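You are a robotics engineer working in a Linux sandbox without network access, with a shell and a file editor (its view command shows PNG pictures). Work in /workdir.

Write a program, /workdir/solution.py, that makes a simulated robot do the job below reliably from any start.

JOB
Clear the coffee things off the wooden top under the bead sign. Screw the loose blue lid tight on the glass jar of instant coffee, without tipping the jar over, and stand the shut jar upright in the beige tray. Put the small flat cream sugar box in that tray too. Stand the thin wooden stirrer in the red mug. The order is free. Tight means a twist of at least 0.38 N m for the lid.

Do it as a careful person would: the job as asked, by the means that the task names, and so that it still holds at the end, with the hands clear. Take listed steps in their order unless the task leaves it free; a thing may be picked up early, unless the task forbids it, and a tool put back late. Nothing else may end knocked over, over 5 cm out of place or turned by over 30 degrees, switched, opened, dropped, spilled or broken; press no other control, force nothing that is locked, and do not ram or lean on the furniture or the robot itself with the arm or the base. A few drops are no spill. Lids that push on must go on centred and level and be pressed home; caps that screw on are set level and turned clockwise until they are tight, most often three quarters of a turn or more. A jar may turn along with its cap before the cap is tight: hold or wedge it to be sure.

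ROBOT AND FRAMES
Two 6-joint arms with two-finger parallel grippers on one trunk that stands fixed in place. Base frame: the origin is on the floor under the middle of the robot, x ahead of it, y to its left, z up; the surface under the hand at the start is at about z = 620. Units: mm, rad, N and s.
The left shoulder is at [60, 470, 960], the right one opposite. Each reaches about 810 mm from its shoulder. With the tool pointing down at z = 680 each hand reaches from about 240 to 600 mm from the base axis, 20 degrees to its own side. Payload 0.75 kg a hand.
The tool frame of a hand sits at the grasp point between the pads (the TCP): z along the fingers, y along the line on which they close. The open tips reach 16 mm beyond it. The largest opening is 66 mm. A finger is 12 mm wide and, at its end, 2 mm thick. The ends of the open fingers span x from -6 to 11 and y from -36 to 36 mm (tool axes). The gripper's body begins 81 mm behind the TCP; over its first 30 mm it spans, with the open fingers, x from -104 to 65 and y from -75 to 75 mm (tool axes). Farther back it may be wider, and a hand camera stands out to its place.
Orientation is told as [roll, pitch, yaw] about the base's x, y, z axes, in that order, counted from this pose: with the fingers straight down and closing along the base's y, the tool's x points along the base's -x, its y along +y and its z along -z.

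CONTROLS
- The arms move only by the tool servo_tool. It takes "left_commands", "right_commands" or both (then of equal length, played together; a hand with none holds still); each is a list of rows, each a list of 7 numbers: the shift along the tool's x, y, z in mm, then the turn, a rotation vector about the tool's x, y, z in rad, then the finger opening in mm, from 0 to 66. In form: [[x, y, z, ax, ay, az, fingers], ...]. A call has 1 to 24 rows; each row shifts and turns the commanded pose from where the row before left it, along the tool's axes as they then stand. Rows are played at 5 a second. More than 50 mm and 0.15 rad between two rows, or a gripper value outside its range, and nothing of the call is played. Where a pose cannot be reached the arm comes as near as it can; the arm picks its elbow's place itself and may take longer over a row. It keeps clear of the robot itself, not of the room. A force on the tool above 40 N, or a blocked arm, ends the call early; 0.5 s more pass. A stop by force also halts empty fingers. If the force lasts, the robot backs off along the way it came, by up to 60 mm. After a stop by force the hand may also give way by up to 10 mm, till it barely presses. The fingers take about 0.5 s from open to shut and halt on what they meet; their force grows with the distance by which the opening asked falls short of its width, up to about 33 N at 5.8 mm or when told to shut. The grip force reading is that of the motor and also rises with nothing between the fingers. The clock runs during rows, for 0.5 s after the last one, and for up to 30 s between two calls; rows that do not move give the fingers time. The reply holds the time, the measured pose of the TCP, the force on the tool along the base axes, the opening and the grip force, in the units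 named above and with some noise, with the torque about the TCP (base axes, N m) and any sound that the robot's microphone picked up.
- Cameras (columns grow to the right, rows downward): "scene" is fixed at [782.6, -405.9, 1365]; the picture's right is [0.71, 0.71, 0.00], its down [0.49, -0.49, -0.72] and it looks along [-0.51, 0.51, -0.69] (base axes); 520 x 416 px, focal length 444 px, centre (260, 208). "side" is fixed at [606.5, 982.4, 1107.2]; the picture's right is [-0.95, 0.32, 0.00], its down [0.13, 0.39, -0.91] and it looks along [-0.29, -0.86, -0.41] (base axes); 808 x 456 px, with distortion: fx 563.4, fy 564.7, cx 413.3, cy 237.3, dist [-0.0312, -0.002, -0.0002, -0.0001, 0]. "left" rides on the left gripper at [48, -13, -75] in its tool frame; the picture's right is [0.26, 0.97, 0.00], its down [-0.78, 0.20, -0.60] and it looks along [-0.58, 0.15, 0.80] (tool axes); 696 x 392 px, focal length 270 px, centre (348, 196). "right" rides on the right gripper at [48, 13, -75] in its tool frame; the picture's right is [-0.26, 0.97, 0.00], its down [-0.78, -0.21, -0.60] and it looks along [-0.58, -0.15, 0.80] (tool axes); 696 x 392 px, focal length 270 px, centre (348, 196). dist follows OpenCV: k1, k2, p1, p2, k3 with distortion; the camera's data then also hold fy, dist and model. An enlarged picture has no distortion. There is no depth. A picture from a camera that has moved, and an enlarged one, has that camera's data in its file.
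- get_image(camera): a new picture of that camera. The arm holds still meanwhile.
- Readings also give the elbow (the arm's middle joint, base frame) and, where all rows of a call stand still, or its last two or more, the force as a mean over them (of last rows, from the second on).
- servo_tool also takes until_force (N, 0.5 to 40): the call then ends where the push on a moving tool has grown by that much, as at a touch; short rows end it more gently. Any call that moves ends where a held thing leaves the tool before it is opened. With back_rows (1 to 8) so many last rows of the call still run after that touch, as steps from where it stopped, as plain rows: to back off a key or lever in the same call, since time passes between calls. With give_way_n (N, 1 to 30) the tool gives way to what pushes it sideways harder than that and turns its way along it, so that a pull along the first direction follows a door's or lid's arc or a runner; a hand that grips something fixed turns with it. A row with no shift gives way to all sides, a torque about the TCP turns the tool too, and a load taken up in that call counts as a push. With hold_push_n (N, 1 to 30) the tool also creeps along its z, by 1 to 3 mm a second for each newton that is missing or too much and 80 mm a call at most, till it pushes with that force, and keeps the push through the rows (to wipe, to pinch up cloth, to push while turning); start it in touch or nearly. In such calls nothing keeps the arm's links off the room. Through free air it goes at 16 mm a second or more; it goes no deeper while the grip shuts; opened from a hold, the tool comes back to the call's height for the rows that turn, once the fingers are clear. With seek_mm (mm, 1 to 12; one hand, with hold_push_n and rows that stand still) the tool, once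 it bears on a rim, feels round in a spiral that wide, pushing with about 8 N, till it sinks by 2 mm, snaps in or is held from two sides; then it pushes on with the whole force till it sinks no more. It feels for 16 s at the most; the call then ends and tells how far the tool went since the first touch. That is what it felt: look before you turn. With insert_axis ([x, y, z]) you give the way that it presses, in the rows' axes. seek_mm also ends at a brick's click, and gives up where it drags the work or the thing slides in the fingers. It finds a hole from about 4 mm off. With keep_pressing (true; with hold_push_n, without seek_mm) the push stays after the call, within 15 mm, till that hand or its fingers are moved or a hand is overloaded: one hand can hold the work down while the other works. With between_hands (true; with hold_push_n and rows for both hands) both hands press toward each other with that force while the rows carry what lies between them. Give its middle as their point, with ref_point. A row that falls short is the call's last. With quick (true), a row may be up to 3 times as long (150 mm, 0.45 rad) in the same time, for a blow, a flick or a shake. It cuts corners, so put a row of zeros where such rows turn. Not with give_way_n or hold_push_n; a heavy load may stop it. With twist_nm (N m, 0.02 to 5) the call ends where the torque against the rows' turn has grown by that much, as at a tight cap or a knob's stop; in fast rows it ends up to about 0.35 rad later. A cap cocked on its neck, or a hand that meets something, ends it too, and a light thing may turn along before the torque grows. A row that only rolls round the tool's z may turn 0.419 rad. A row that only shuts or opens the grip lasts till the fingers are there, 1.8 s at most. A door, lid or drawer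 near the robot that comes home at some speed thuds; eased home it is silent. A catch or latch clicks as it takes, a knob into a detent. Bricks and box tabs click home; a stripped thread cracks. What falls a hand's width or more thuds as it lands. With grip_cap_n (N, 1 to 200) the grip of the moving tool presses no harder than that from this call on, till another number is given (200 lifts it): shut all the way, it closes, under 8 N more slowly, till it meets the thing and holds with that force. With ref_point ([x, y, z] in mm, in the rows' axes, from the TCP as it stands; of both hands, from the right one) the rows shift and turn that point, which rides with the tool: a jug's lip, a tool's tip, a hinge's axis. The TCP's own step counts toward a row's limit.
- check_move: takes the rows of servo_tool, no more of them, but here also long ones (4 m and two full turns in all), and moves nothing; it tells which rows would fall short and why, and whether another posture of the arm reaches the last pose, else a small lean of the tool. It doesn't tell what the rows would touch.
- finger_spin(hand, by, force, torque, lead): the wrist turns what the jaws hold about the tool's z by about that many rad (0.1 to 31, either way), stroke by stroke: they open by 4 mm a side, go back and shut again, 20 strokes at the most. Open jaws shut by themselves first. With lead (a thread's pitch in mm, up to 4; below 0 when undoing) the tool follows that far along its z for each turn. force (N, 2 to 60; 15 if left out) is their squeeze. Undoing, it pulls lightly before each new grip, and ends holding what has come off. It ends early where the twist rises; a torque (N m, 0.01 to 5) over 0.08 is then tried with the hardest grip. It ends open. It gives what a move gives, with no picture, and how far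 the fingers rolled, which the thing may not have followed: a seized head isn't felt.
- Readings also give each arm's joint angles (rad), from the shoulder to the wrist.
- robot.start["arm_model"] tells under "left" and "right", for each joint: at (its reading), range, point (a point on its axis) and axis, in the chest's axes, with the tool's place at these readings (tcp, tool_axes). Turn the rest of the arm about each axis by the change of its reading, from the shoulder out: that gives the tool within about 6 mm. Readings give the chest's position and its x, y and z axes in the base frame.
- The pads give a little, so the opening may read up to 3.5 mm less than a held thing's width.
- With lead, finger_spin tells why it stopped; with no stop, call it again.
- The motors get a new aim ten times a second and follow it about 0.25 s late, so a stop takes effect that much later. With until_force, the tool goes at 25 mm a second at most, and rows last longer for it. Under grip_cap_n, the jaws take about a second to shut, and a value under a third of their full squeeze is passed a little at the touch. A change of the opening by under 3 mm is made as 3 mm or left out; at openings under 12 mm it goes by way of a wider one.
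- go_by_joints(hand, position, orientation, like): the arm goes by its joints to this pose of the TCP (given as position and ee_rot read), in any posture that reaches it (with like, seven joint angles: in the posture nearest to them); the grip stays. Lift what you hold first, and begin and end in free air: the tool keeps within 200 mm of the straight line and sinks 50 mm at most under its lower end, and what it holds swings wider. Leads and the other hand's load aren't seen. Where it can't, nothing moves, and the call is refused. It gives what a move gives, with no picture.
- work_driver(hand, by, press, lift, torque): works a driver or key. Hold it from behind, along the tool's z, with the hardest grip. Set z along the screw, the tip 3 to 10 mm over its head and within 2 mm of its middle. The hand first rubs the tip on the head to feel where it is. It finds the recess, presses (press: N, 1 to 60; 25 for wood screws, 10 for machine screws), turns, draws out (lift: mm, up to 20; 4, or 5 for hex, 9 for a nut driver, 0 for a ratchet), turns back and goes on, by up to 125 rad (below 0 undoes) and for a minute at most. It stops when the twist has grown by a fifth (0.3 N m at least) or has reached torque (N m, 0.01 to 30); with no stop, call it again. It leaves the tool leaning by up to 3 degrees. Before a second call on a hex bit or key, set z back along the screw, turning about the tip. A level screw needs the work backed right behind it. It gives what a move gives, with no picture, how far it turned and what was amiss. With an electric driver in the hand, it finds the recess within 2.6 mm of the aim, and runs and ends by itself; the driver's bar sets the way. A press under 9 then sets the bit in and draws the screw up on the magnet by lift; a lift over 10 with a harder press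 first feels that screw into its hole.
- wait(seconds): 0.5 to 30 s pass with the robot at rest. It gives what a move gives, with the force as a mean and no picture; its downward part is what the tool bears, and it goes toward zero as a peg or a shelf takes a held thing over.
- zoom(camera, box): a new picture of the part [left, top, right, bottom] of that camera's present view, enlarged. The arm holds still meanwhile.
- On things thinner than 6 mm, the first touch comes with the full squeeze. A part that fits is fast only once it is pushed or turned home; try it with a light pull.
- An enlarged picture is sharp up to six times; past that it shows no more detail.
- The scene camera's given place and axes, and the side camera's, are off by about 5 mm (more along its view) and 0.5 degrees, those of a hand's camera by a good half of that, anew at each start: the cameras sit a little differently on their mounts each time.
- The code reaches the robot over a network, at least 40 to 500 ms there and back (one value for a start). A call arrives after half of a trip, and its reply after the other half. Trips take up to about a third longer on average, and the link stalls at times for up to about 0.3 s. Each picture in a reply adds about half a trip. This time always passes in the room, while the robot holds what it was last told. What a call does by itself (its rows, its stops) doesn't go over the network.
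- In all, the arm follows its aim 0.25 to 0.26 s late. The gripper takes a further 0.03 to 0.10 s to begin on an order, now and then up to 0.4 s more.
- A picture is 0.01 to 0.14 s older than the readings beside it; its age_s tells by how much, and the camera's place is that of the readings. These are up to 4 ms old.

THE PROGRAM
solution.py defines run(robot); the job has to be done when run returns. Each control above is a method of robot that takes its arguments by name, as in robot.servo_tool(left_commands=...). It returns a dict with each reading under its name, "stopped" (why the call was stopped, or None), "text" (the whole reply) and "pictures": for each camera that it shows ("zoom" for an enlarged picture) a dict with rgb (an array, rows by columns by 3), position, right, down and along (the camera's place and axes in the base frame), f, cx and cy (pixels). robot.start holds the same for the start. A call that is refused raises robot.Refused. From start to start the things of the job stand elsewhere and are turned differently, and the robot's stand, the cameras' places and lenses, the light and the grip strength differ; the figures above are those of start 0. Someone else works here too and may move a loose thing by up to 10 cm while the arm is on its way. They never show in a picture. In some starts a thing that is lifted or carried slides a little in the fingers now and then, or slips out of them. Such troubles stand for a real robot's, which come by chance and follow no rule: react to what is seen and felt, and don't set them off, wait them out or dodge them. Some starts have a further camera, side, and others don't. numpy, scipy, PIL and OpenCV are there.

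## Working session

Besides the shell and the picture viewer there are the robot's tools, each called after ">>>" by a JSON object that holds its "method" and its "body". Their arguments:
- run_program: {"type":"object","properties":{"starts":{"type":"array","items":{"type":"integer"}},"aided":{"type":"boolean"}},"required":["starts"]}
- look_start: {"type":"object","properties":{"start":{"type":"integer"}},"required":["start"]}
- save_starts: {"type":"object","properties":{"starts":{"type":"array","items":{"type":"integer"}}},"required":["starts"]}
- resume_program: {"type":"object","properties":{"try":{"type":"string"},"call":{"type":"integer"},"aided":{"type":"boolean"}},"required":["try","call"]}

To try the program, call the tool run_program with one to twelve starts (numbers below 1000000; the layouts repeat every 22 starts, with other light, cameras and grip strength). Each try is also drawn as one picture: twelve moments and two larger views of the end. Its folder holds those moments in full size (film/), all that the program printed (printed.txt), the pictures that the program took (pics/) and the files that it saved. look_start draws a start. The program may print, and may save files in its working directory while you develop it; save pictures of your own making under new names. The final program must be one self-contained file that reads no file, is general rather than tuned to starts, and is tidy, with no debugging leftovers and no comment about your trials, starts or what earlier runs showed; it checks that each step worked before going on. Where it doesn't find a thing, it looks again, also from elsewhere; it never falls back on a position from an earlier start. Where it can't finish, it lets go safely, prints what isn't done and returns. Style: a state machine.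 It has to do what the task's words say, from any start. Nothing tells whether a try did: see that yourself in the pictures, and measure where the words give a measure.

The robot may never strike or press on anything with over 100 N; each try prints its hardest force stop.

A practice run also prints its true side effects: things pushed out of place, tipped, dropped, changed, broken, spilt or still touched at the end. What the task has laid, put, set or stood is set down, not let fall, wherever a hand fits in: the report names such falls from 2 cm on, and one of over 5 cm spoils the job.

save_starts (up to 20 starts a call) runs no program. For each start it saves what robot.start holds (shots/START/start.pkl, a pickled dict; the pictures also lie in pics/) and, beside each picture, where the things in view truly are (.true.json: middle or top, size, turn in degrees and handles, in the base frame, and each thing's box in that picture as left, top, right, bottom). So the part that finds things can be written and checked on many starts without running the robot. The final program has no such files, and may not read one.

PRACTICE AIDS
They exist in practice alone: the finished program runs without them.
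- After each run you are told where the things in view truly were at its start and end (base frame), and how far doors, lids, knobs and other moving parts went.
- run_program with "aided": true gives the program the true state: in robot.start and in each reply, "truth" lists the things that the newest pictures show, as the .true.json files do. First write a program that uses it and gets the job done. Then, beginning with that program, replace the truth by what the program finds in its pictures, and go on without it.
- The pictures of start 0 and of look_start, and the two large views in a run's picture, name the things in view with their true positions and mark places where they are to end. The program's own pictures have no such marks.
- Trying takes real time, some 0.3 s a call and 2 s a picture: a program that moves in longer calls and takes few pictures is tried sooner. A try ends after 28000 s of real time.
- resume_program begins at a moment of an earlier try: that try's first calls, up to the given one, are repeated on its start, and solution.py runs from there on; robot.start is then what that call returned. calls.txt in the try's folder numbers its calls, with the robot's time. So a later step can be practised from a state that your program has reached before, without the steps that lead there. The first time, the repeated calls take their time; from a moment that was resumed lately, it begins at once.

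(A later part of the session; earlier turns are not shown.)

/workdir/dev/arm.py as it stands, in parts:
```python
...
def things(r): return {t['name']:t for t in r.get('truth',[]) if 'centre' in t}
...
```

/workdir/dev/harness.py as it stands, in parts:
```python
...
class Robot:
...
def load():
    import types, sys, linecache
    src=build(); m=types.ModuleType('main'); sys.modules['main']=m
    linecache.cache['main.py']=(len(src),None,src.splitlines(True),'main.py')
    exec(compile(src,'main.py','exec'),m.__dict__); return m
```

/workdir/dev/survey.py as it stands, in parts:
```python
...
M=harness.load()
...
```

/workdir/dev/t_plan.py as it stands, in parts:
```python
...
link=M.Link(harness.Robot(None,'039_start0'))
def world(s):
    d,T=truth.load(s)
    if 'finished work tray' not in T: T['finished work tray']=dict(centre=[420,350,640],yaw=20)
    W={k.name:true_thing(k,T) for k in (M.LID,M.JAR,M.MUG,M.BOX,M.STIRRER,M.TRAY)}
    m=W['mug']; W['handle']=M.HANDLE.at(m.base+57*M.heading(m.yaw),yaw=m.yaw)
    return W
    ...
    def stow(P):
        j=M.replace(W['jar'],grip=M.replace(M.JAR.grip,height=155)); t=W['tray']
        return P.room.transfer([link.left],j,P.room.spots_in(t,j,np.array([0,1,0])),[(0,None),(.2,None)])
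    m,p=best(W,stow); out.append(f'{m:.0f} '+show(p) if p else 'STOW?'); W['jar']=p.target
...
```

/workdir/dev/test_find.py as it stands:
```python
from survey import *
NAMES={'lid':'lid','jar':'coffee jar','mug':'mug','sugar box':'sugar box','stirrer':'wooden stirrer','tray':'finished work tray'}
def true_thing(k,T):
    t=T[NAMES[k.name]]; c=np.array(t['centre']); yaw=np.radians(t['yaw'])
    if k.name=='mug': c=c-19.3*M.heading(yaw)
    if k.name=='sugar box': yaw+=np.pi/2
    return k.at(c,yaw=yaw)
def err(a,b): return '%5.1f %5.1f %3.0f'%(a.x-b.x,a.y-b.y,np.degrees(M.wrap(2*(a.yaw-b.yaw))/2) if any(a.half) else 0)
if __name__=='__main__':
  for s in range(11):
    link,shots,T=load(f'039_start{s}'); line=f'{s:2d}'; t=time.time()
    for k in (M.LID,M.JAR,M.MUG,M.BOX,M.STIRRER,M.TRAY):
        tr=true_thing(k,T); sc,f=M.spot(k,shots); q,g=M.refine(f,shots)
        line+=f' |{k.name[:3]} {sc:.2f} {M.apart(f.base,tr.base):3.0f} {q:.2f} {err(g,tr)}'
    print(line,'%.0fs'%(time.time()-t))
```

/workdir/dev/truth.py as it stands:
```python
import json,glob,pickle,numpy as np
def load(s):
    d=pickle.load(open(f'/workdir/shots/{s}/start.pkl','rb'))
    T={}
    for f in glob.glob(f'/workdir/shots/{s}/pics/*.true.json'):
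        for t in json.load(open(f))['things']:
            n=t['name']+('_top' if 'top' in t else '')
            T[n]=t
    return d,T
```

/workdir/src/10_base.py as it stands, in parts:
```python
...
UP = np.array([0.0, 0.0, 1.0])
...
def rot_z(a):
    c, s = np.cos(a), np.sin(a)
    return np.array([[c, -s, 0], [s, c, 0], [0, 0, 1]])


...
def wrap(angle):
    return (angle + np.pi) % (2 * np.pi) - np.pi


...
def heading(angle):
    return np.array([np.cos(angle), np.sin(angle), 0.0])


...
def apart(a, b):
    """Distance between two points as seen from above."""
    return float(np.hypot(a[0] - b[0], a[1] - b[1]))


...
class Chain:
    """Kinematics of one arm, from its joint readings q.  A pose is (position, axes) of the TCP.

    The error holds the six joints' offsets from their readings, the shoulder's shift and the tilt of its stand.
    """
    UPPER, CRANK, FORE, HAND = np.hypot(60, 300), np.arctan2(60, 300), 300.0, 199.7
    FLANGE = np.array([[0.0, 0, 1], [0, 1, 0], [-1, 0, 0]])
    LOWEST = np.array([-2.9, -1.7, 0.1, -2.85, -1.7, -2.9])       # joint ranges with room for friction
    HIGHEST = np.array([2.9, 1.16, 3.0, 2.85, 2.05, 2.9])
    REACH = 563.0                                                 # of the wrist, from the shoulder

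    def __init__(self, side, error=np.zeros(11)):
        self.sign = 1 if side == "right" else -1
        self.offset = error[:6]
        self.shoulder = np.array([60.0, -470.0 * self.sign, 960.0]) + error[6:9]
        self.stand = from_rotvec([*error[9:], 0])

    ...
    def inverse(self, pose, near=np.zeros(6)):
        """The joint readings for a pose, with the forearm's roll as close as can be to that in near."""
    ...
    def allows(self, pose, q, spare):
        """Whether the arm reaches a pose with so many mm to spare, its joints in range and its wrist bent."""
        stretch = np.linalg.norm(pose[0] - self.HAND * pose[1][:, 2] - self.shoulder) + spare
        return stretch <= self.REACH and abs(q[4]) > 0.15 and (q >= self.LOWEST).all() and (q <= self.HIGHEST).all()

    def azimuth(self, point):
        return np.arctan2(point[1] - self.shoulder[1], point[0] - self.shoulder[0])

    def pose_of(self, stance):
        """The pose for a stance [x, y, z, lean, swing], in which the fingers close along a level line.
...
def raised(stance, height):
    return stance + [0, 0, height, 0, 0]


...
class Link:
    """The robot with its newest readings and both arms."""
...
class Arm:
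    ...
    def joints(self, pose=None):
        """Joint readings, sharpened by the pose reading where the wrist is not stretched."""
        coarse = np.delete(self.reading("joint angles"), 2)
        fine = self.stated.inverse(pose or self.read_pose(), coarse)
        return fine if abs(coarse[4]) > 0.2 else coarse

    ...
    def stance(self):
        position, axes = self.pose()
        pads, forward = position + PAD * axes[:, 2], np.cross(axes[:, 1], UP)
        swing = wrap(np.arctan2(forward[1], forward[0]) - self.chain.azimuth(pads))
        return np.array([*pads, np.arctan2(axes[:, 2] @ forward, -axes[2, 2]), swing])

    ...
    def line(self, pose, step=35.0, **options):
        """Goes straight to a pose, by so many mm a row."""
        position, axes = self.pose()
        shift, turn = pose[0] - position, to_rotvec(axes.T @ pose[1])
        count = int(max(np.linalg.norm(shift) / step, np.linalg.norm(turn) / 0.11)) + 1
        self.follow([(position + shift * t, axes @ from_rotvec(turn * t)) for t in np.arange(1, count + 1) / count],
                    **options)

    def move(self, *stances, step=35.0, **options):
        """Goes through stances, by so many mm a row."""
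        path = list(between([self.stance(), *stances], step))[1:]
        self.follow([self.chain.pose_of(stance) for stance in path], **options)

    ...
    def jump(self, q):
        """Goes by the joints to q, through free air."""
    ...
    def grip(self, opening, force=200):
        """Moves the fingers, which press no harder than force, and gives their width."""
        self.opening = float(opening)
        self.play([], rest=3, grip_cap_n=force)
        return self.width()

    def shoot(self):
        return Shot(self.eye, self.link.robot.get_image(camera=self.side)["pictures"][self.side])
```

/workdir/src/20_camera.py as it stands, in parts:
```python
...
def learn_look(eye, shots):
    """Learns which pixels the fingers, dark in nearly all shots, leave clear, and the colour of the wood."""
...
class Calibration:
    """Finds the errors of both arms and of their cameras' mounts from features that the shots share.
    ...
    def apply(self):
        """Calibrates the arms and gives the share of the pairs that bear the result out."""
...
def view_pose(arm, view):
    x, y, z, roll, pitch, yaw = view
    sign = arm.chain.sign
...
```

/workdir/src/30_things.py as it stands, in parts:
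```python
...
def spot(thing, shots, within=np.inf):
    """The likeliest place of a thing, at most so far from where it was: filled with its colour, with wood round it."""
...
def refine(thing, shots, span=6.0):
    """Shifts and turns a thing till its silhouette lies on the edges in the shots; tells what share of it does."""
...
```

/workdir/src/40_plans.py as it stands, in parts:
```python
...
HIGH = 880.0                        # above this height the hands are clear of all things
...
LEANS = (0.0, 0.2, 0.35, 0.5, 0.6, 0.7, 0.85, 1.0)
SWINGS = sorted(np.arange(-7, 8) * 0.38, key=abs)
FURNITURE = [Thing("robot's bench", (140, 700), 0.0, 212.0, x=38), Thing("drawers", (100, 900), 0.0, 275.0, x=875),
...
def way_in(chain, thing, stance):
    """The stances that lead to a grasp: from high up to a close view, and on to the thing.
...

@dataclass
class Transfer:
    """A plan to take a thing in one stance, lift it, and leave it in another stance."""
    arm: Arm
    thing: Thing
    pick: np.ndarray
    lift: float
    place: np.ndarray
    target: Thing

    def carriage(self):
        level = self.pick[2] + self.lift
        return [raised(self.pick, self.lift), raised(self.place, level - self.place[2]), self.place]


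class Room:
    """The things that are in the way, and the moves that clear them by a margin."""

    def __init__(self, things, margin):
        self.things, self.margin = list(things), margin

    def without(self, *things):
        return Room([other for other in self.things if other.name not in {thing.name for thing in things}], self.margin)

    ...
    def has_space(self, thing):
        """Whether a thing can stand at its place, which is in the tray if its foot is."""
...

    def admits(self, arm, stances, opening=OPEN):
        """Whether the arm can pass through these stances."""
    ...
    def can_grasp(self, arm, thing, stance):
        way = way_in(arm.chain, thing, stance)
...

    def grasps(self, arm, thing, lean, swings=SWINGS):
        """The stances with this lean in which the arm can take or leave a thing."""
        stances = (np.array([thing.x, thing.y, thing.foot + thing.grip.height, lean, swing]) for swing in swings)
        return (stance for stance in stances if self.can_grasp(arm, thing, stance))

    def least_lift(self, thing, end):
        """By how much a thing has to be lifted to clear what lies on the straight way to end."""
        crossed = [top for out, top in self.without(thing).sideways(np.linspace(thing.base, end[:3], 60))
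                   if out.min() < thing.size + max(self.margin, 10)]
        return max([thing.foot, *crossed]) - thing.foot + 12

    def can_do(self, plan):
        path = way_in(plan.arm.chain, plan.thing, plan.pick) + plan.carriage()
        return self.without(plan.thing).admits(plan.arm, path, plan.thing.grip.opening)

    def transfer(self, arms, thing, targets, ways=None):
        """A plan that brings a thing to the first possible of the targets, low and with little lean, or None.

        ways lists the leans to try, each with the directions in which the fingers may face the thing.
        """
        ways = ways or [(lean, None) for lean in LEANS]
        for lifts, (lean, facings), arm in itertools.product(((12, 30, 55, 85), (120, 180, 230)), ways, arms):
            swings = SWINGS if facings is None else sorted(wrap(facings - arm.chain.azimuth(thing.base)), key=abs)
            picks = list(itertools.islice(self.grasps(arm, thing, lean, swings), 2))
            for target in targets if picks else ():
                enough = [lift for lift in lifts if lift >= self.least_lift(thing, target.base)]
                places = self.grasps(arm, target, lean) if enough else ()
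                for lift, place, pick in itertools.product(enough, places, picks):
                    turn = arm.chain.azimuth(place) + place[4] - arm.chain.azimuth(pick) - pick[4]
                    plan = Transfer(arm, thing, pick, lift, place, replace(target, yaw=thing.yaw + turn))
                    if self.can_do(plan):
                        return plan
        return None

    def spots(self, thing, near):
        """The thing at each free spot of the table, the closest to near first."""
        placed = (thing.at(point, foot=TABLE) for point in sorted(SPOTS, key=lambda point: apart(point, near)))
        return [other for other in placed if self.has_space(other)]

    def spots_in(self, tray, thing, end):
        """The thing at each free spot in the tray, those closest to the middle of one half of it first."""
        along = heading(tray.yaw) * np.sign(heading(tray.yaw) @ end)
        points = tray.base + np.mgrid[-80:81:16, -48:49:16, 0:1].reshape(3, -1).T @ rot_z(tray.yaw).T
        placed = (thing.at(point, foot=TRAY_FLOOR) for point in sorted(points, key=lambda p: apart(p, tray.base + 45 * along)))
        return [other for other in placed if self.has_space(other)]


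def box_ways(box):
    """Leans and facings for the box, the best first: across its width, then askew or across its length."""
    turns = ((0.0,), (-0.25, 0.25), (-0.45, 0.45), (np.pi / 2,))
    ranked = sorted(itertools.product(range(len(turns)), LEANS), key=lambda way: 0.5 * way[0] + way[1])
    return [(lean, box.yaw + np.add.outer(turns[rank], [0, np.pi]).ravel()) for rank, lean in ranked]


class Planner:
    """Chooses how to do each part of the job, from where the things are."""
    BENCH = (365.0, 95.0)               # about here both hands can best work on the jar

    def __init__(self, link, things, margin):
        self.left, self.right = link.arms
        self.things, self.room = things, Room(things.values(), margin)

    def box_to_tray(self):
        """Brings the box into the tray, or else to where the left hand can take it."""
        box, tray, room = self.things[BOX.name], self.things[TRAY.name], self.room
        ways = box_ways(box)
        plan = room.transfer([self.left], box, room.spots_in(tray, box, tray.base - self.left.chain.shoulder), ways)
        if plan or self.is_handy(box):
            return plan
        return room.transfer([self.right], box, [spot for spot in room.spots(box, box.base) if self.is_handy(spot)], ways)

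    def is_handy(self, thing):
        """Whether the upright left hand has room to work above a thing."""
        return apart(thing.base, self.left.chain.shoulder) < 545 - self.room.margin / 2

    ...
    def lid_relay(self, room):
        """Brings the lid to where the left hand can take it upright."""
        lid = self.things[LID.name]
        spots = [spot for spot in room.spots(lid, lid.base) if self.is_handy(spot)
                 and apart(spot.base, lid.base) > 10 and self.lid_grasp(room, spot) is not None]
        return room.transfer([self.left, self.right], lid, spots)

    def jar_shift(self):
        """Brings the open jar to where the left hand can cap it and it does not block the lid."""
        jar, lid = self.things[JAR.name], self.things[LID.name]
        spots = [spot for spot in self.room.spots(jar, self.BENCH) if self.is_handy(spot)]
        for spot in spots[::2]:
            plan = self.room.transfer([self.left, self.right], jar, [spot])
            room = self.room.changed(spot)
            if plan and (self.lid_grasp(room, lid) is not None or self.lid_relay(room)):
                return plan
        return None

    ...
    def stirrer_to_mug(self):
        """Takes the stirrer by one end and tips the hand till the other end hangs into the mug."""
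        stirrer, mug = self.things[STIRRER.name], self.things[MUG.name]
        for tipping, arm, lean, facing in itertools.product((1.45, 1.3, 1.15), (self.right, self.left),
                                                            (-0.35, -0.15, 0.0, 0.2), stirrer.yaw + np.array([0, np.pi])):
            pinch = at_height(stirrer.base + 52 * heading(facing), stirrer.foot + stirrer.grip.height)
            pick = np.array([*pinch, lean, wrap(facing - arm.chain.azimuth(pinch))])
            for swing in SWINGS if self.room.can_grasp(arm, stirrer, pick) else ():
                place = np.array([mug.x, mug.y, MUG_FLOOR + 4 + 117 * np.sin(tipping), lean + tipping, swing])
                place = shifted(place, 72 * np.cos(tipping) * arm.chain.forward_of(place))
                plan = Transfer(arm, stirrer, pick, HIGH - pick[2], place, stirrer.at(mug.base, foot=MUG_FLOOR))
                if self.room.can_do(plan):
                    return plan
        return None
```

```bash
cd /workdir; python - <<'E'
s=open('src/40_plans.py').read()
a=s.index("@dataclass\nclass Transfer"); b=s.index("class Room")
s=s[:a]+'''@dataclass
class Transfer:
    """A plan to take a thing in one stance, lift it, and leave it in another stance."""
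    arm: Arm
    thing: Thing
    pick: np.ndarray
    lift: float
    place: np.ndarray
    target: Thing

    def legs(self):
        """The ways on which the thing is carried.  From one to the next, high up, the arm goes by its joints."""
        level = self.pick[2] + self.lift
        up, down = [self.pick, raised(self.pick, self.lift)], [raised(self.place, level - self.place[2]), self.place]
        return [up, down] if level > HIGH else [up + down]


'''+s[b:]
s=s.replace('''        path = way_in(plan.arm.chain, plan.thing, plan.pick) + plan.carriage()
        return self.without(plan.thing).admits(plan.arm, path, plan.thing.grip.opening)
''','''        first, *others = plan.legs()
        return all(self.without(plan.thing).admits(plan.arm, leg, plan.thing.grip.opening)
                   for leg in [way_in(plan.arm.chain, plan.thing, plan.pick) + first, *others])
''')
s=s.replace("itertools.product(((12, 30, 55, 85), (120, 180, 230)), ways, arms)","itertools.product(((12, 30, 52, 85), (120, 180, 260)), ways, arms)")
s=s.replace("Transfer(arm, stirrer, pick, HIGH - pick[2], place,","Transfer(arm, stirrer, pick, 285, place,")
open('src/40_plans.py','w').write(s)
E
cd dev; timeout 550 python t_plan.py 0 7 8 11 15 21; python - <<'E'
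from t_plan import *
for s in (0,7,8,11,15):
  W=world(s); W.pop('jar'); W.pop('lid'); b=W['sugar box']
  R=M.Room(W.values(),4)
  for arm in link.arms:
    print(s,arm.side,b.base,'dist %.0f'%M.apart(b.base,arm.chain.shoulder),'swing %.2f'%M.wrap(b.yaw-arm.chain.azimuth(b.base)),[(l,[round(float(g[4]),2) for g in gs]) for l,f in M.box_ways(b) if (gs:=list(R.grasps(arm,b,l,M.wrap(f-arm.chain.azimuth(b.base)))))])
E
```

```text
0 24 l jar l0.0 s-1.5>0.0 h12 (425,140) | 24 l lid l0.2 s0.0>0.0 h52 (305,95) | 24 cap s0.4 | 12 W(350,125) | 24 l jar l0.0 s0.0>0.0 h52 (324,436) | BOX? | 12 r sti l0.0 s2.5>0.0 h285 (362,-33) L1.45 4s
7 24 l jar l0.0 s0.0>0.0 h12 (380,110) | 24 r lid l0.5 s-0.4>0.4 h52 (305,5) | 24 cap s1.1 | 24 W(380,95) | 24 l jar l0.0 s0.0>0.0 h52 (459,388) | BOX? | 24 r sti l-0.3 s-2.2>0.0 h285 (487,-183) L1.10 1s
8 24 l jar l0.0 s0.0>0.0 h12 (380,110) | 24 r lid l0.0 s-0.4>-1.1 h12 (305,5) | 24 cap s1.1 | 24 W(380,95) | 24 l jar l0.0 s0.0>0.0 h52 (411,312) | BOX? | 24 r sti l-0.3 s-0.9>0.0 h285 (443,-109) L1.10 1s
11 24 l jar l0.3 s0.0>0.0 h12 (335,125) | 24 r lid l0.0 s0.0>1.1 h12 (305,5) | 24 cap s1.5 | 24 W(380,80) | 24 l jar l0.0 s0.0>0.0 h52 (491,318) | BOX? | 24 r sti l-0.1 s-0.1>-0.8 h285 (543,-313) L1.30 5s
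15 24 r lid l0.5 s0.4>0.4 h12 (305,50) | 24 cap s1.5 | 24 W(380,95) | 24 l jar l0.0 s0.0>0.0 h52 (467,427) | BOX? | STIR? 2s
21 24 l jar l0.3 s0.0>0.0 h12 (380,110) | 24 r lid l0.0 s0.0>0.8 h12 (305,5) | 24 cap s1.1 | 24 W(380,95) | 24 l jar l0.0 s0.0>0.0 h52 (453,364) | 4 r sug l0.2 s0.1>0.0 h12 (350,20) | 24 r sug l0.2 s0.2>0.0 h12 (335,20) | 12 l sug l0.0 s-1.1>-2.7 h85 (535,286) | 24 r sti l-0.3 s0.9>0.0 h285 (511,-158) L1.10 4s
0 left [619. 189. 620.] dist 626 swing 1.44 []
0 right [619. 189. 620.] dist 864 swing 0.11 []
7 left [559. 120. 620.] dist 610 swing -2.18 []
7 right [559. 120. 620.] dist 773 swing 2.62 []
8 left [606. 177. 620.] dist 620 swing 2.15 []
8 right [606. 177. 620.] dist 847 swing 0.79 []
11 left [ 593. -173.  620.] dist 835 swing -2.84 []
11 right [ 593. -173.  620.] dist 610 swing 2.06 []
15 left [594. 161. 620.] dist 617 swing -2.23 []
15 right [594. 161. 620.] dist 827 swing 2.66 []
```

```bash
cd /workdir; python - <<'E'
s=open('src/10_base.py').read()
s=s.replace("HIGHEST = np.array([2.9, 1.16, 3.0, 2.85, 2.05, 2.9])","HIGHEST = np.array([2.9, 1.215, 3.0, 2.85, 2.05, 2.9])")
s=s.replace('''        return stretch <= self.REACH and abs(q[4]) > 0.15 and (q >= self.LOWEST).all() and (q <= self.HIGHEST).all()
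''','''        in_range = np.minimum(q - self.LOWEST, self.HIGHEST - q).min() > spare / 500
        return stretch <= self.REACH and in_range and abs(q[4]) > 0.15
''')
open('src/10_base.py','w').write(s)
s=open('src/40_plans.py').read()
a=s.index("    def grasps(self"); b=s.index("    def least_lift")
s=s[:a]+'''    def grasps(self, arm, thing, lean):
        """The stances with this lean in which the arm can take or leave a thing by its middle."""
        return (stance for stance in middle_grasps(thing, [lean]) if self.can_grasp(arm, thing, stance))

'''+s[b:]
a=s.index("    def transfer(self"); b=s.index("    def spots(self")
s=s[:a]+'''    def transfer(self, arm, thing, stances, targets):
        """A plan that takes a thing in the first possible of the stances to the first possible target, or None.

        Low ways come first, so that what slips out does not fall far.
        """
        picks = collections.defaultdict(list)
        for stance in stances:
            if len(picks[stance[3]]) < 2 and self.can_grasp(arm, thing, stance):
                picks[stance[3]].append(stance)
        leans = sorted((lean for lean in picks if picks[lean]), key=lambda lean: index_of(picks[lean][0], stances))
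        for lifts, lean, target in itertools.product(((12, 30, 52, 85), (120, 180, 260)), leans, targets):
            enough = [lift for lift in lifts if lift >= self.least_lift(thing, target.base)]
            for lift, place, pick in itertools.product(enough, self.grasps(arm, target, lean) if enough else (), picks[lean]):
                plan = Transfer(arm, thing, pick, lift, place, target)
                if self.can_do(plan):
                    return plan
        return None

'''+s[b:]
s=s.replace('''        picks = collections.defaultdict(list)
        for stance in stances:
            if len(picks[stance[3]]) < 2 and self.can_grasp(arm, thing, stance):
                picks[stance[3]].append(stance)
        leans = sorted((lean for lean in picks if picks[lean]), key=lambda lean: index_of(picks[lean][0], stances))
        for lifts, lean, target in itertools.product(((12, 30, 52, 85), (120, 180, 260)), leans, targets):
            enough = [lift for lift in lifts if lift >= self.least_lift(thing, target.base)]
            for lift, place, pick in itertools.product(enough, self.grasps(arm, target, lean) if enough else (), picks[lean]):
''','''        picks = {}
        for stance in stances:
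            if len(picks.get(stance[3], ())) < 2 and self.can_grasp(arm, thing, stance):
                picks.setdefault(stance[3], []).append(stance)
        for lifts, lean, target in itertools.product(LIFTS, picks, targets):
            enough = [lift for lift in lifts if lift >= self.least_lift(thing, target.base)]
            places = self.grasps(arm, target, lean) if enough else ()
            for lift, place, pick in itertools.product(enough, places, picks[lean]):
''')
s=s.replace("SWINGS = sorted","LIFTS = ((12, 30, 52, 85), (120, 180, 260))\nSWINGS = sorted")
a=s.index("def box_ways"); b=s.index("class Planner")
s=s[:a]+s[b:]
s=s.replace('''@dataclass
class Transfer''','''def middle_grasps(thing, leans=LEANS):
    return [np.array([thing.x, thing.y, thing.foot + thing.grip.height, lean, swing])
            for lean in leans for swing in SWINGS]


def box_grasps(chain, box):
    """Stances for the box, the best first.  Far off it may be taken askew, by its near part or across its length."""
    ranked = []
    turns = ((0, 0, 0), (0, 0.28, 0.4), (0, -0.28, 0.4), (0, 0.52, 0.9), (0, -0.52, 0.9), (np.pi / 2, 0, 1.2))
    for (across, askew, cost), end, short, lean in itertools.product(turns, (0, np.pi), (0, 11), LEANS):
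        facing = box.yaw + across + end
        pinch = box.base + UP * box.grip.height - short * heading(facing)
        ranked.append((cost + lean + short / 30, [*pinch, lean, wrap(facing + askew - chain.azimuth(pinch))]))
    return [np.array(stance) for _, stance in sorted(ranked)]


@dataclass
class Transfer''')
a=s.index("    def box_to_tray"); b=s.index("    def is_handy")
s=s[:a]+'''    def box_to_tray(self):
        """Brings the box into the tray, or else to where the left hand can take it."""
        box, tray, room = self.things[BOX.name], self.things[TRAY.name], self.room
        spots = [spot for spot in room.spots(box, self.BENCH) if self.is_handy(spot) and apart(spot.base, box.base) > 40]
        in_tray = room.spots_in(tray, box, tray.base - self.left.chain.shoulder)
        return (room.transfer(self.left, box, box_grasps(self.left.chain, box), in_tray)
                or room.transfer(self.left, box, box_grasps(self.left.chain, box), spots)
                or room.transfer(self.right, box, box_grasps(self.right.chain, box), spots))

'''+s[b:]
s=s.replace('''        return room.transfer([self.left, self.right], lid, spots)
''','''        plans = [room.transfer(arm, lid, middle_grasps(lid), spots) for arm in (self.left, self.right)]
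        return min(filter(None, plans), key=lambda plan: plan.lift / 100 + plan.pick[3], default=None)
''')
s=s.replace('''            plan = self.room.transfer([self.left, self.right], jar, [spot])
''','''            plan = (self.room.transfer(self.left, jar, middle_grasps(jar), [spot])
                    or self.room.transfer(self.right, jar, middle_grasps(jar), [spot]))
''')
open('src/40_plans.py','w').write(s)
s=open('dev/t_plan.py').read()
s=s.replace("P.room.transfer([link.left],j,P.room.spots_in(t,j,np.array([0,1,0])),[(0,None),(.2,None)])","P.room.transfer(link.left,j,M.middle_grasps(j,[0,.2]),P.room.spots_in(t,j,np.array([0,1,0])))")
open('dev/t_plan.py','w').write(s)
E
cd dev; timeout 570 python t_plan.py
```

```text
0 24 l jar l0.0 s-1.5>0.0 h12 (425,140) | 24 l lid l0.2 s0.0>0.0 h52 (305,95) | 24 cap s0.4 | 12 W(350,125) | 24 l jar l0.0 s0.0>0.0 h52 (324,436) | 24 l sug l0.5 s-0.1>-0.4 h12 (365,95) | 24 l sug l0.0 s1.9>0.0 h12 (335,125) | 24 l sug l0.0 s1.9>0.0 h12 (365,95) | 12 r sti l0.0 s2.5>0.0 h285 (362,-33) L1.45 4s
1 24 l jar l0.0 s0.0>0.0 h12 (380,95) | 24 l lid l0.2 s0.4>-0.8 h180 (485,155) | 24 cap s-1.1 | 24 W(380,95) | 24 l jar l0.0 s0.0>0.0 h52 (335,420) | 24 l sug l0.6 s0.4>1.9 h12 (365,125) | 24 l sug l0.0 s-2.2>0.0 h12 (365,80) | 24 l sug l0.0 s-2.2>0.0 h12 (365,125) | 24 r sti l-0.3 s0.1>0.0 h285 (542,-69) L1.10 5s
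2 24 l jar l0.0 s0.0>0.0 h12 (380,110) | 24 r lid l0.0 s0.0>-1.1 h12 (305,5) | 24 cap s1.1 | 24 W(380,95) | 24 l jar l0.0 s0.0>0.0 h52 (417,385) | 24 l sug l0.3 s-0.5>-0.4 h12 (365,95) | 24 l sug l0.0 s-0.9>0.0 h12 (335,65) | 24 l sug l0.0 s-0.8>0.0 h12 (365,95) | 24 r sti l-0.3 s1.1>0.0 h285 (574,-128) L1.10 3s
3 24 l jar l0.0 s0.0>0.0 h12 (305,140) | 24 r lid l0.0 s0.0>-0.4 h12 (305,5) | 24 cap s1.5 | 4 W(335,140) | 24 l jar l0.0 s0.0>0.0 h52 (490,359) | 24 l sug l0.0 s-2.4>0.0 h12 (365,95) | 24 l sug l0.0 s-2.3>0.0 h12 (335,65) | 24 l sug l0.0 s-2.3>0.0 h12 (365,95) | 24 r sti l-0.3 s1.1>0.0 h285 (597,-153) L1.10 5s
4 24 l jar l0.0 s0.0>0.0 h12 (410,80) | 24 r lid l0.0 s0.0>0.4 h12 (305,5) | 24 cap s0.8 | 24 W(380,95) | 24 l jar l0.0 s0.0>0.0 h52 (455,356) | 24 r sug l0.5 s0.5>0.0 h12 (350,80) | 24 l sug l0.0 s-0.4>0.0 h12 (395,95) | 24 l sug l0.0 s-0.5>0.0 h12 (350,95) | 24 r sti l-0.3 s0.5>0.0 h285 (592,-179) L1.10 4s
5 24 l jar l0.0 s-0.8>0.0 h12 (380,95) | 24 l lid l0.2 s0.4>-0.8 h180 (485,155) | 24 cap s-1.1 | 24 W(380,95) | 24 l jar l0.0 s0.0>0.0 h52 (465,366) | 24 l sug l0.5 s-0.4>-0.4 h12 (365,95) | 24 l sug l0.0 s-0.2>0.0 h12 (335,65) | 24 l sug l0.0 s-0.1>0.0 h12 (365,95) | 4 r sti l0.0 s-0.5>-0.4 h285 (450,-233) L1.45 4s
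6 24 l jar l0.0 s0.0>0.0 h12 (380,95) | 24 l lid l0.2 s0.4>-0.8 h180 (305,200) | 24 cap s0.8 | 24 W(380,95) | 24 l jar l0.0 s0.0>0.0 h52 (481,439) | 24 l sug l0.2 s-0.9>0.0 h12 (365,95) | 24 l sug l0.0 s-0.7>0.0 h12 (335,65) | 24 l sug l0.0 s-0.6>0.0 h12 (365,95) | 24 r sti l-0.1 s-0.0>0.0 h285 (522,-54) L1.30 3s
7 24 l jar l0.0 s0.0>0.0 h12 (380,110) | 24 r lid l0.5 s-0.4>0.4 h52 (305,5) | 24 cap s1.1 | 24 W(380,95) | 24 l jar l0.0 s0.0>0.0 h52 (459,388) | 24 l sug l0.5 s0.4>0.4 h12 (365,95) | 24 l sug l0.0 s-1.9>0.0 h12 (335,65) | 24 l sug l0.0 s-1.8>0.0 h12 (365,95) | 24 r sti l-0.3 s-2.2>0.0 h285 (487,-183) L1.10 1s
8 24 l jar l0.0 s0.0>0.0 h12 (380,110) | 24 r lid l0.0 s-0.4>-1.1 h12 (305,5) | 24 cap s1.1 | 24 W(380,95) | 24 l jar l0.0 s0.0>0.0 h52 (411,312) | 24 l sug l0.6 s-0.5>-1.5 h30 (365,95) | 24 l sug l0.0 s-0.6>0.0 h12 (335,65) | 24 l sug l0.0 s-0.5>0.0 h12 (365,95) | 24 r sti l-0.3 s-0.9>0.0 h285 (443,-109) L1.10 2s
9 24 l jar l0.0 s0.0>0.0 h12 (380,95) | 24 l lid l0.2 s0.4>-0.8 h180 (485,155) | 24 cap s-1.1 | 24 W(380,95) | 24 l jar l0.0 s0.0>0.0 h52 (367,393) | 24 l sug l0.5 s0.5>0.4 h12 (365,95) | 24 l sug l0.0 s-2.4>0.0 h12 (335,65) | 24 l sug l0.0 s-2.3>0.0 h12 (365,95) | 24 r sti l-0.3 s-2.2>0.0 h285 (505,-170) L1.10 2s
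10 24 l jar l0.5 s0.0>-0.4 h12 (335,125) | 24 r lid l0.0 s0.0>1.1 h12 (305,5) | 24 cap s1.5 | 12 W(365,95) | 24 l jar l0.0 s0.0>0.0 h52 (424,286) | 24 r sug l0.5 s-0.6>0.0 h12 (350,80) | 24 l sug l0.0 s0.6>0.8 h12 (335,125) | 24 l sug l0.2 s0.6>1.1 h12 (365,95) | 24 r sti l-0.3 s2.1>0.0 h285 (595,-255) L1.10 1s
11 24 l jar l0.3 s0.0>0.0 h12 (335,125) | 24 r lid l0.0 s0.0>1.1 h12 (305,5) | 24 cap s1.5 | 24 W(380,80) | 24 l jar l0.0 s0.0>0.0 h52 (491,318) | 24 r sug l0.6 s-0.6>0.4 h85 (365,65) | 24 l sug l0.0 s0.3>0.8 h12 (365,110) | 24 l sug l0.3 s0.3>0.0 h12 (365,65) | 24 r sti l-0.1 s-0.1>-0.8 h285 (543,-313) L1.30 5s
12 24 cap s0.0 | 24 W(380,125) | 24 l jar l0.0 s0.0>0.0 h52 (402,442) | 24 l sug l0.2 s0.9>0.0 h12 (365,95) | 24 l sug l0.0 s-2.3>0.0 h12 (335,65) | 24 l sug l0.0 s-2.2>0.0 h12 (365,95) | 12 r sti l0.2 s-1.1>-0.4 h285 (431,-172) L1.65 1s
13 24 l jar l0.0 s0.0>0.0 h52 (380,95) | 24 l lid l0.2 s0.4>-0.4 h180 (500,170) | 24 cap s-0.4 | 24 W(380,95) | 24 l jar l0.0 s0.0>0.0 h52 (357,410) | 24 l sug l0.5 s0.3>0.4 h12 (365,95) | 24 l sug l0.0 s-1.0>0.0 h12 (335,65) | 24 l sug l0.0 s-0.9>0.0 h12 (365,95) | 24 r sti l-0.3 s-1.6>0.0 h285 (490,-212) L1.10 4s
14 24 l jar l0.0 s0.0>0.0 h12 (380,110) | 24 r lid l0.0 s-0.4>-1.1 h12 (305,5) | 24 cap s1.1 | 24 W(380,95) | 24 l jar l0.0 s0.0>0.0 h52 (465,366) | 24 l sug l0.3 s0.0>-0.4 h12 (365,95) | 24 l sug l0.0 s-2.8>0.0 h12 (335,65) | 24 l sug l0.0 s-2.7>0.0 h12 (365,95) | 24 r sti l-0.3 s-1.4>0.0 h285 (453,-70) L1.10 2s
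15 24 r lid l0.5 s0.4>0.4 h12 (305,50) | 24 cap s1.5 | 24 W(380,95) | 24 l jar l0.0 s0.0>0.0 h52 (467,427) | BOX? | 12 r sti l-0.3 s-0.9>-0.4 h285 (512,64) L1.10 1s
16 24 l jar l0.0 s0.0>0.0 h12 (365,110) | 24 l lid l0.2 s0.0>-1.1 h180 (485,155) | 24 cap s-1.1 | 24 W(380,125) | 24 l jar l0.0 s0.0>0.0 h52 (373,403) | 24 l sug l0.3 s1.0>-0.4 h12 (365,95) | 24 l sug l0.0 s-2.1>0.0 h12 (335,65) | 24 l sug l0.0 s-2.0>0.0 h12 (365,95) | 24 r sti l-0.3 s-1.2>0.0 h285 (498,-151) L1.10 2s
17 24 l jar l0.0 s0.0>0.0 h30 (365,125) | 24 r lid l0.0 s0.0>-0.8 h12 (305,5) | 24 cap s1.1 | 24 W(380,95) | 24 l jar l0.0 s0.0>0.0 h52 (464,311) | 12 l sug l0.3 s-0.3>1.5 h52 (504,223) | 24 r sti l-0.3 s0.4>0.0 h285 (548,-280) L1.10 3s
18 24 cap s0.0 | 24 W(380,95) | 24 l jar l0.0 s0.0>0.0 h52 (506,393) | 24 l sug l0.3 s-0.2>-0.4 h12 (365,95) | 24 l sug l0.0 s-1.7>0.0 h12 (335,65) | 24 l sug l0.0 s-1.6>0.0 h12 (365,95) | 24 r sti l-0.1 s-0.1>0.0 h285 (510,-133) L1.30 1s
19 24 l jar l0.0 s0.0>0.0 h12 (380,110) | 24 r lid l0.5 s-0.4>0.4 h52 (305,5) | 24 cap s1.1 | 24 W(380,95) | 24 l jar l0.0 s0.0>0.0 h52 (465,366) | 24 l sug l0.3 s-0.1>-0.4 h12 (365,95) | 24 l sug l0.0 s0.0>0.0 h12 (335,65) | 24 l sug l0.0 s0.1>0.0 h12 (365,95) | 24 r sti l-0.1 s-0.4>0.0 h285 (552,-118) L1.30 2s
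20 24 l jar l0.0 s0.0>0.0 h12 (350,110) | 24 l lid l0.2 s0.4>-1.1 h180 (305,230) | 24 cap s0.4 | 12 W(365,95) | 24 l jar l0.0 s0.0>0.0 h52 (378,441) | 24 l sug l0.0 s1.1>0.0 h12 (365,95) | 24 l sug l0.0 s-1.9>0.0 h12 (335,65) | 24 l sug l0.0 s-1.8>0.0 h12 (365,95) | 24 r sti l-0.3 s-0.9>-0.4 h285 (588,-114) L1.10 6s
21 24 l jar l0.3 s0.0>0.0 h12 (380,110) | 24 r lid l0.0 s0.0>0.8 h12 (305,5) | 24 cap s1.1 | 24 W(380,95) | 24 l jar l0.0 s0.0>0.0 h52 (453,364) | 4 r sug l0.2 s0.1>0.0 h12 (350,35) | 24 l sug l0.0 s-1.0>0.0 h12 (365,95) | 24 l sug l0.0 s-1.1>0.0 h12 (335,65) | 24 r sti l-0.3 s0.9>0.0 h285 (511,-158) L1.10 3s
```

```bash
cd /workdir
python - <<'E'
s=open('/workdir/src/40_plans.py').read()
s=s.replace("    turns = ((0, 0, 0), (0, 0.28, 0.4), (0, -0.28, 0.4), (0, 0.52, 0.9), (0, -0.52, 0.9), (np.pi / 2, 0, 1.2))\n    for (across, askew, cost), end, short, lean in itertools.product(turns, (0, np.pi), (0, 11), LEANS):\n        facing = box.yaw + across + end\n",
"    turns = ((0, 0, 0), (0, 0.28, 0.4), (0, 0.52, 0.9), (np.pi / 2, 0, 1.2), (np.pi / 2, 0.12, 1.8))\n    for (across, askew, cost), sign, end, short, lean in itertools.product(turns, (1, -1), (0, np.pi), (0, 11), LEANS):\n        facing = box.yaw + across + end\n")
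s=s.replace("        ranked.append((cost + lean + short / 30, [*pinch, lean, wrap(facing + askew - chain.azimuth(pinch))]))\n    return [np.array(stance) for _, stance in sorted(ranked)]","        ranked.add((cost + lean + short / 30, *pinch, lean, wrap(facing + sign * askew - chain.azimuth(pinch))))\n    return np.array(sorted(ranked))[:, 1:]").replace("    ranked = []\n","    ranked = set()\n")
a=s.index("    def spots_in("); b=s.index("class Planner")
s=s[:a]+'''    def spots_in(self, tray, thing, side):
        """The thing at each free spot in the tray, beginning at the end that lies toward side."""
        best = tray.base + 58 * heading(tray.yaw) * np.sign(heading(tray.yaw) @ side)
        points = tray.base + np.mgrid[-84:85:14, -42:43:14, 0:1].reshape(3, -1).T @ rot_z(tray.yaw).T
        placed = (thing.at(point, foot=TRAY_FLOOR) for point in sorted(points, key=lambda point: apart(point, best)))
        return [other for other in placed if self.has_space(other)]


'''+s[b:]
a=s.index("    def box_to_tray"); b=s.index("    def is_handy")
s=s[:a]+'''    def box_to_tray(self):
        box = self.things[BOX.name]
        spots = self.room.spots_in(self.things[TRAY.name], box, heading(-np.pi / 3))
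        return self.room.transfer(self.left, box, box_grasps(self.left.chain, box), spots)

    def box_relay(self):
        """Brings the box to where the left hand can take it with ease."""
        box = self.things[BOX.name]
        spots = [spot for spot in self.room.spots(box, self.BENCH) if self.is_handy(spot) and apart(spot.base, box.base) > 40]
        plans = (self.room.transfer(arm, box, box_grasps(arm.chain, box), spots) for arm in (self.left, self.right))
        return next(filter(None, plans), None)

    def jar_to_tray(self, stances):
        jar = self.things[JAR.name]
        spots = self.room.spots_in(self.things[TRAY.name], jar, heading(2 * np.pi / 3))
        return self.room.transfer(self.left, jar, stances, spots)

'''+s[b:]
open('/workdir/src/40_plans.py','w').write(s)
E
cat > solution.py <<'E'
import sys; sys.path.insert(0,'/workdir/dev')
import harness, numpy as np
def run(robot):
    M=harness.load(); robot=harness.Robot(robot); link=M.Link(robot); shots=[]
    for k,view in enumerate(M.VIEWS):
        for arm in link.arms:
            pose=M.view_pose(arm,view)
            if k==0: arm.jump(arm.chain.inverse(pose))
            arm.line(pose,rest=1)
        shots+=[arm.shoot() for arm in link.arms]
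    for arm in link.arms: M.learn_look(arm.eye,[s for s in shots if s.eye is arm.eye])
    M.Calibration(link.arms,shots).apply()
    W={k.name:M.refine(M.spot(k,shots)[1],shots)[1] for k in (M.LID,M.JAR,M.MUG,M.BOX,M.STIRRER,M.TRAY)}
    L,R=link.arms
    def gate(arm,st): arm.jump(arm.chain.inverse(arm.chain.pose_of(np.array(st,float))))
    gate(R,[330,-330,960,.45,.85]); R.shoot()
    gate(L,[300,400,960,.45,-.97]); L.shoot()
    for arm in (L,R):
      for name in ('jar','lid','sugar box','stirrer'):
        t=W[name]; room=M.Room(W.values(),12)
        st=next((s for s in (M.box_grasps(arm.chain,t) if name=='sugar box' else M.middle_grasps(t)) if room.can_grasp(arm,t,s)),None)
        if st is None or (arm is R and name=='jar'): continue
        way=M.way_in(arm.chain,t,st); gate(arm,way[0]); arm.move(way[1],rest=1); arm.shoot(); print(arm.side,name,st.round(2),(arm.stance()-way[1]).round(2))
        arm.move(way[0])
      gate(arm,[300,400,960,.45,-.97] if arm is L else [330,-330,960,.45,.85])
E
```

```text
(no output)
```

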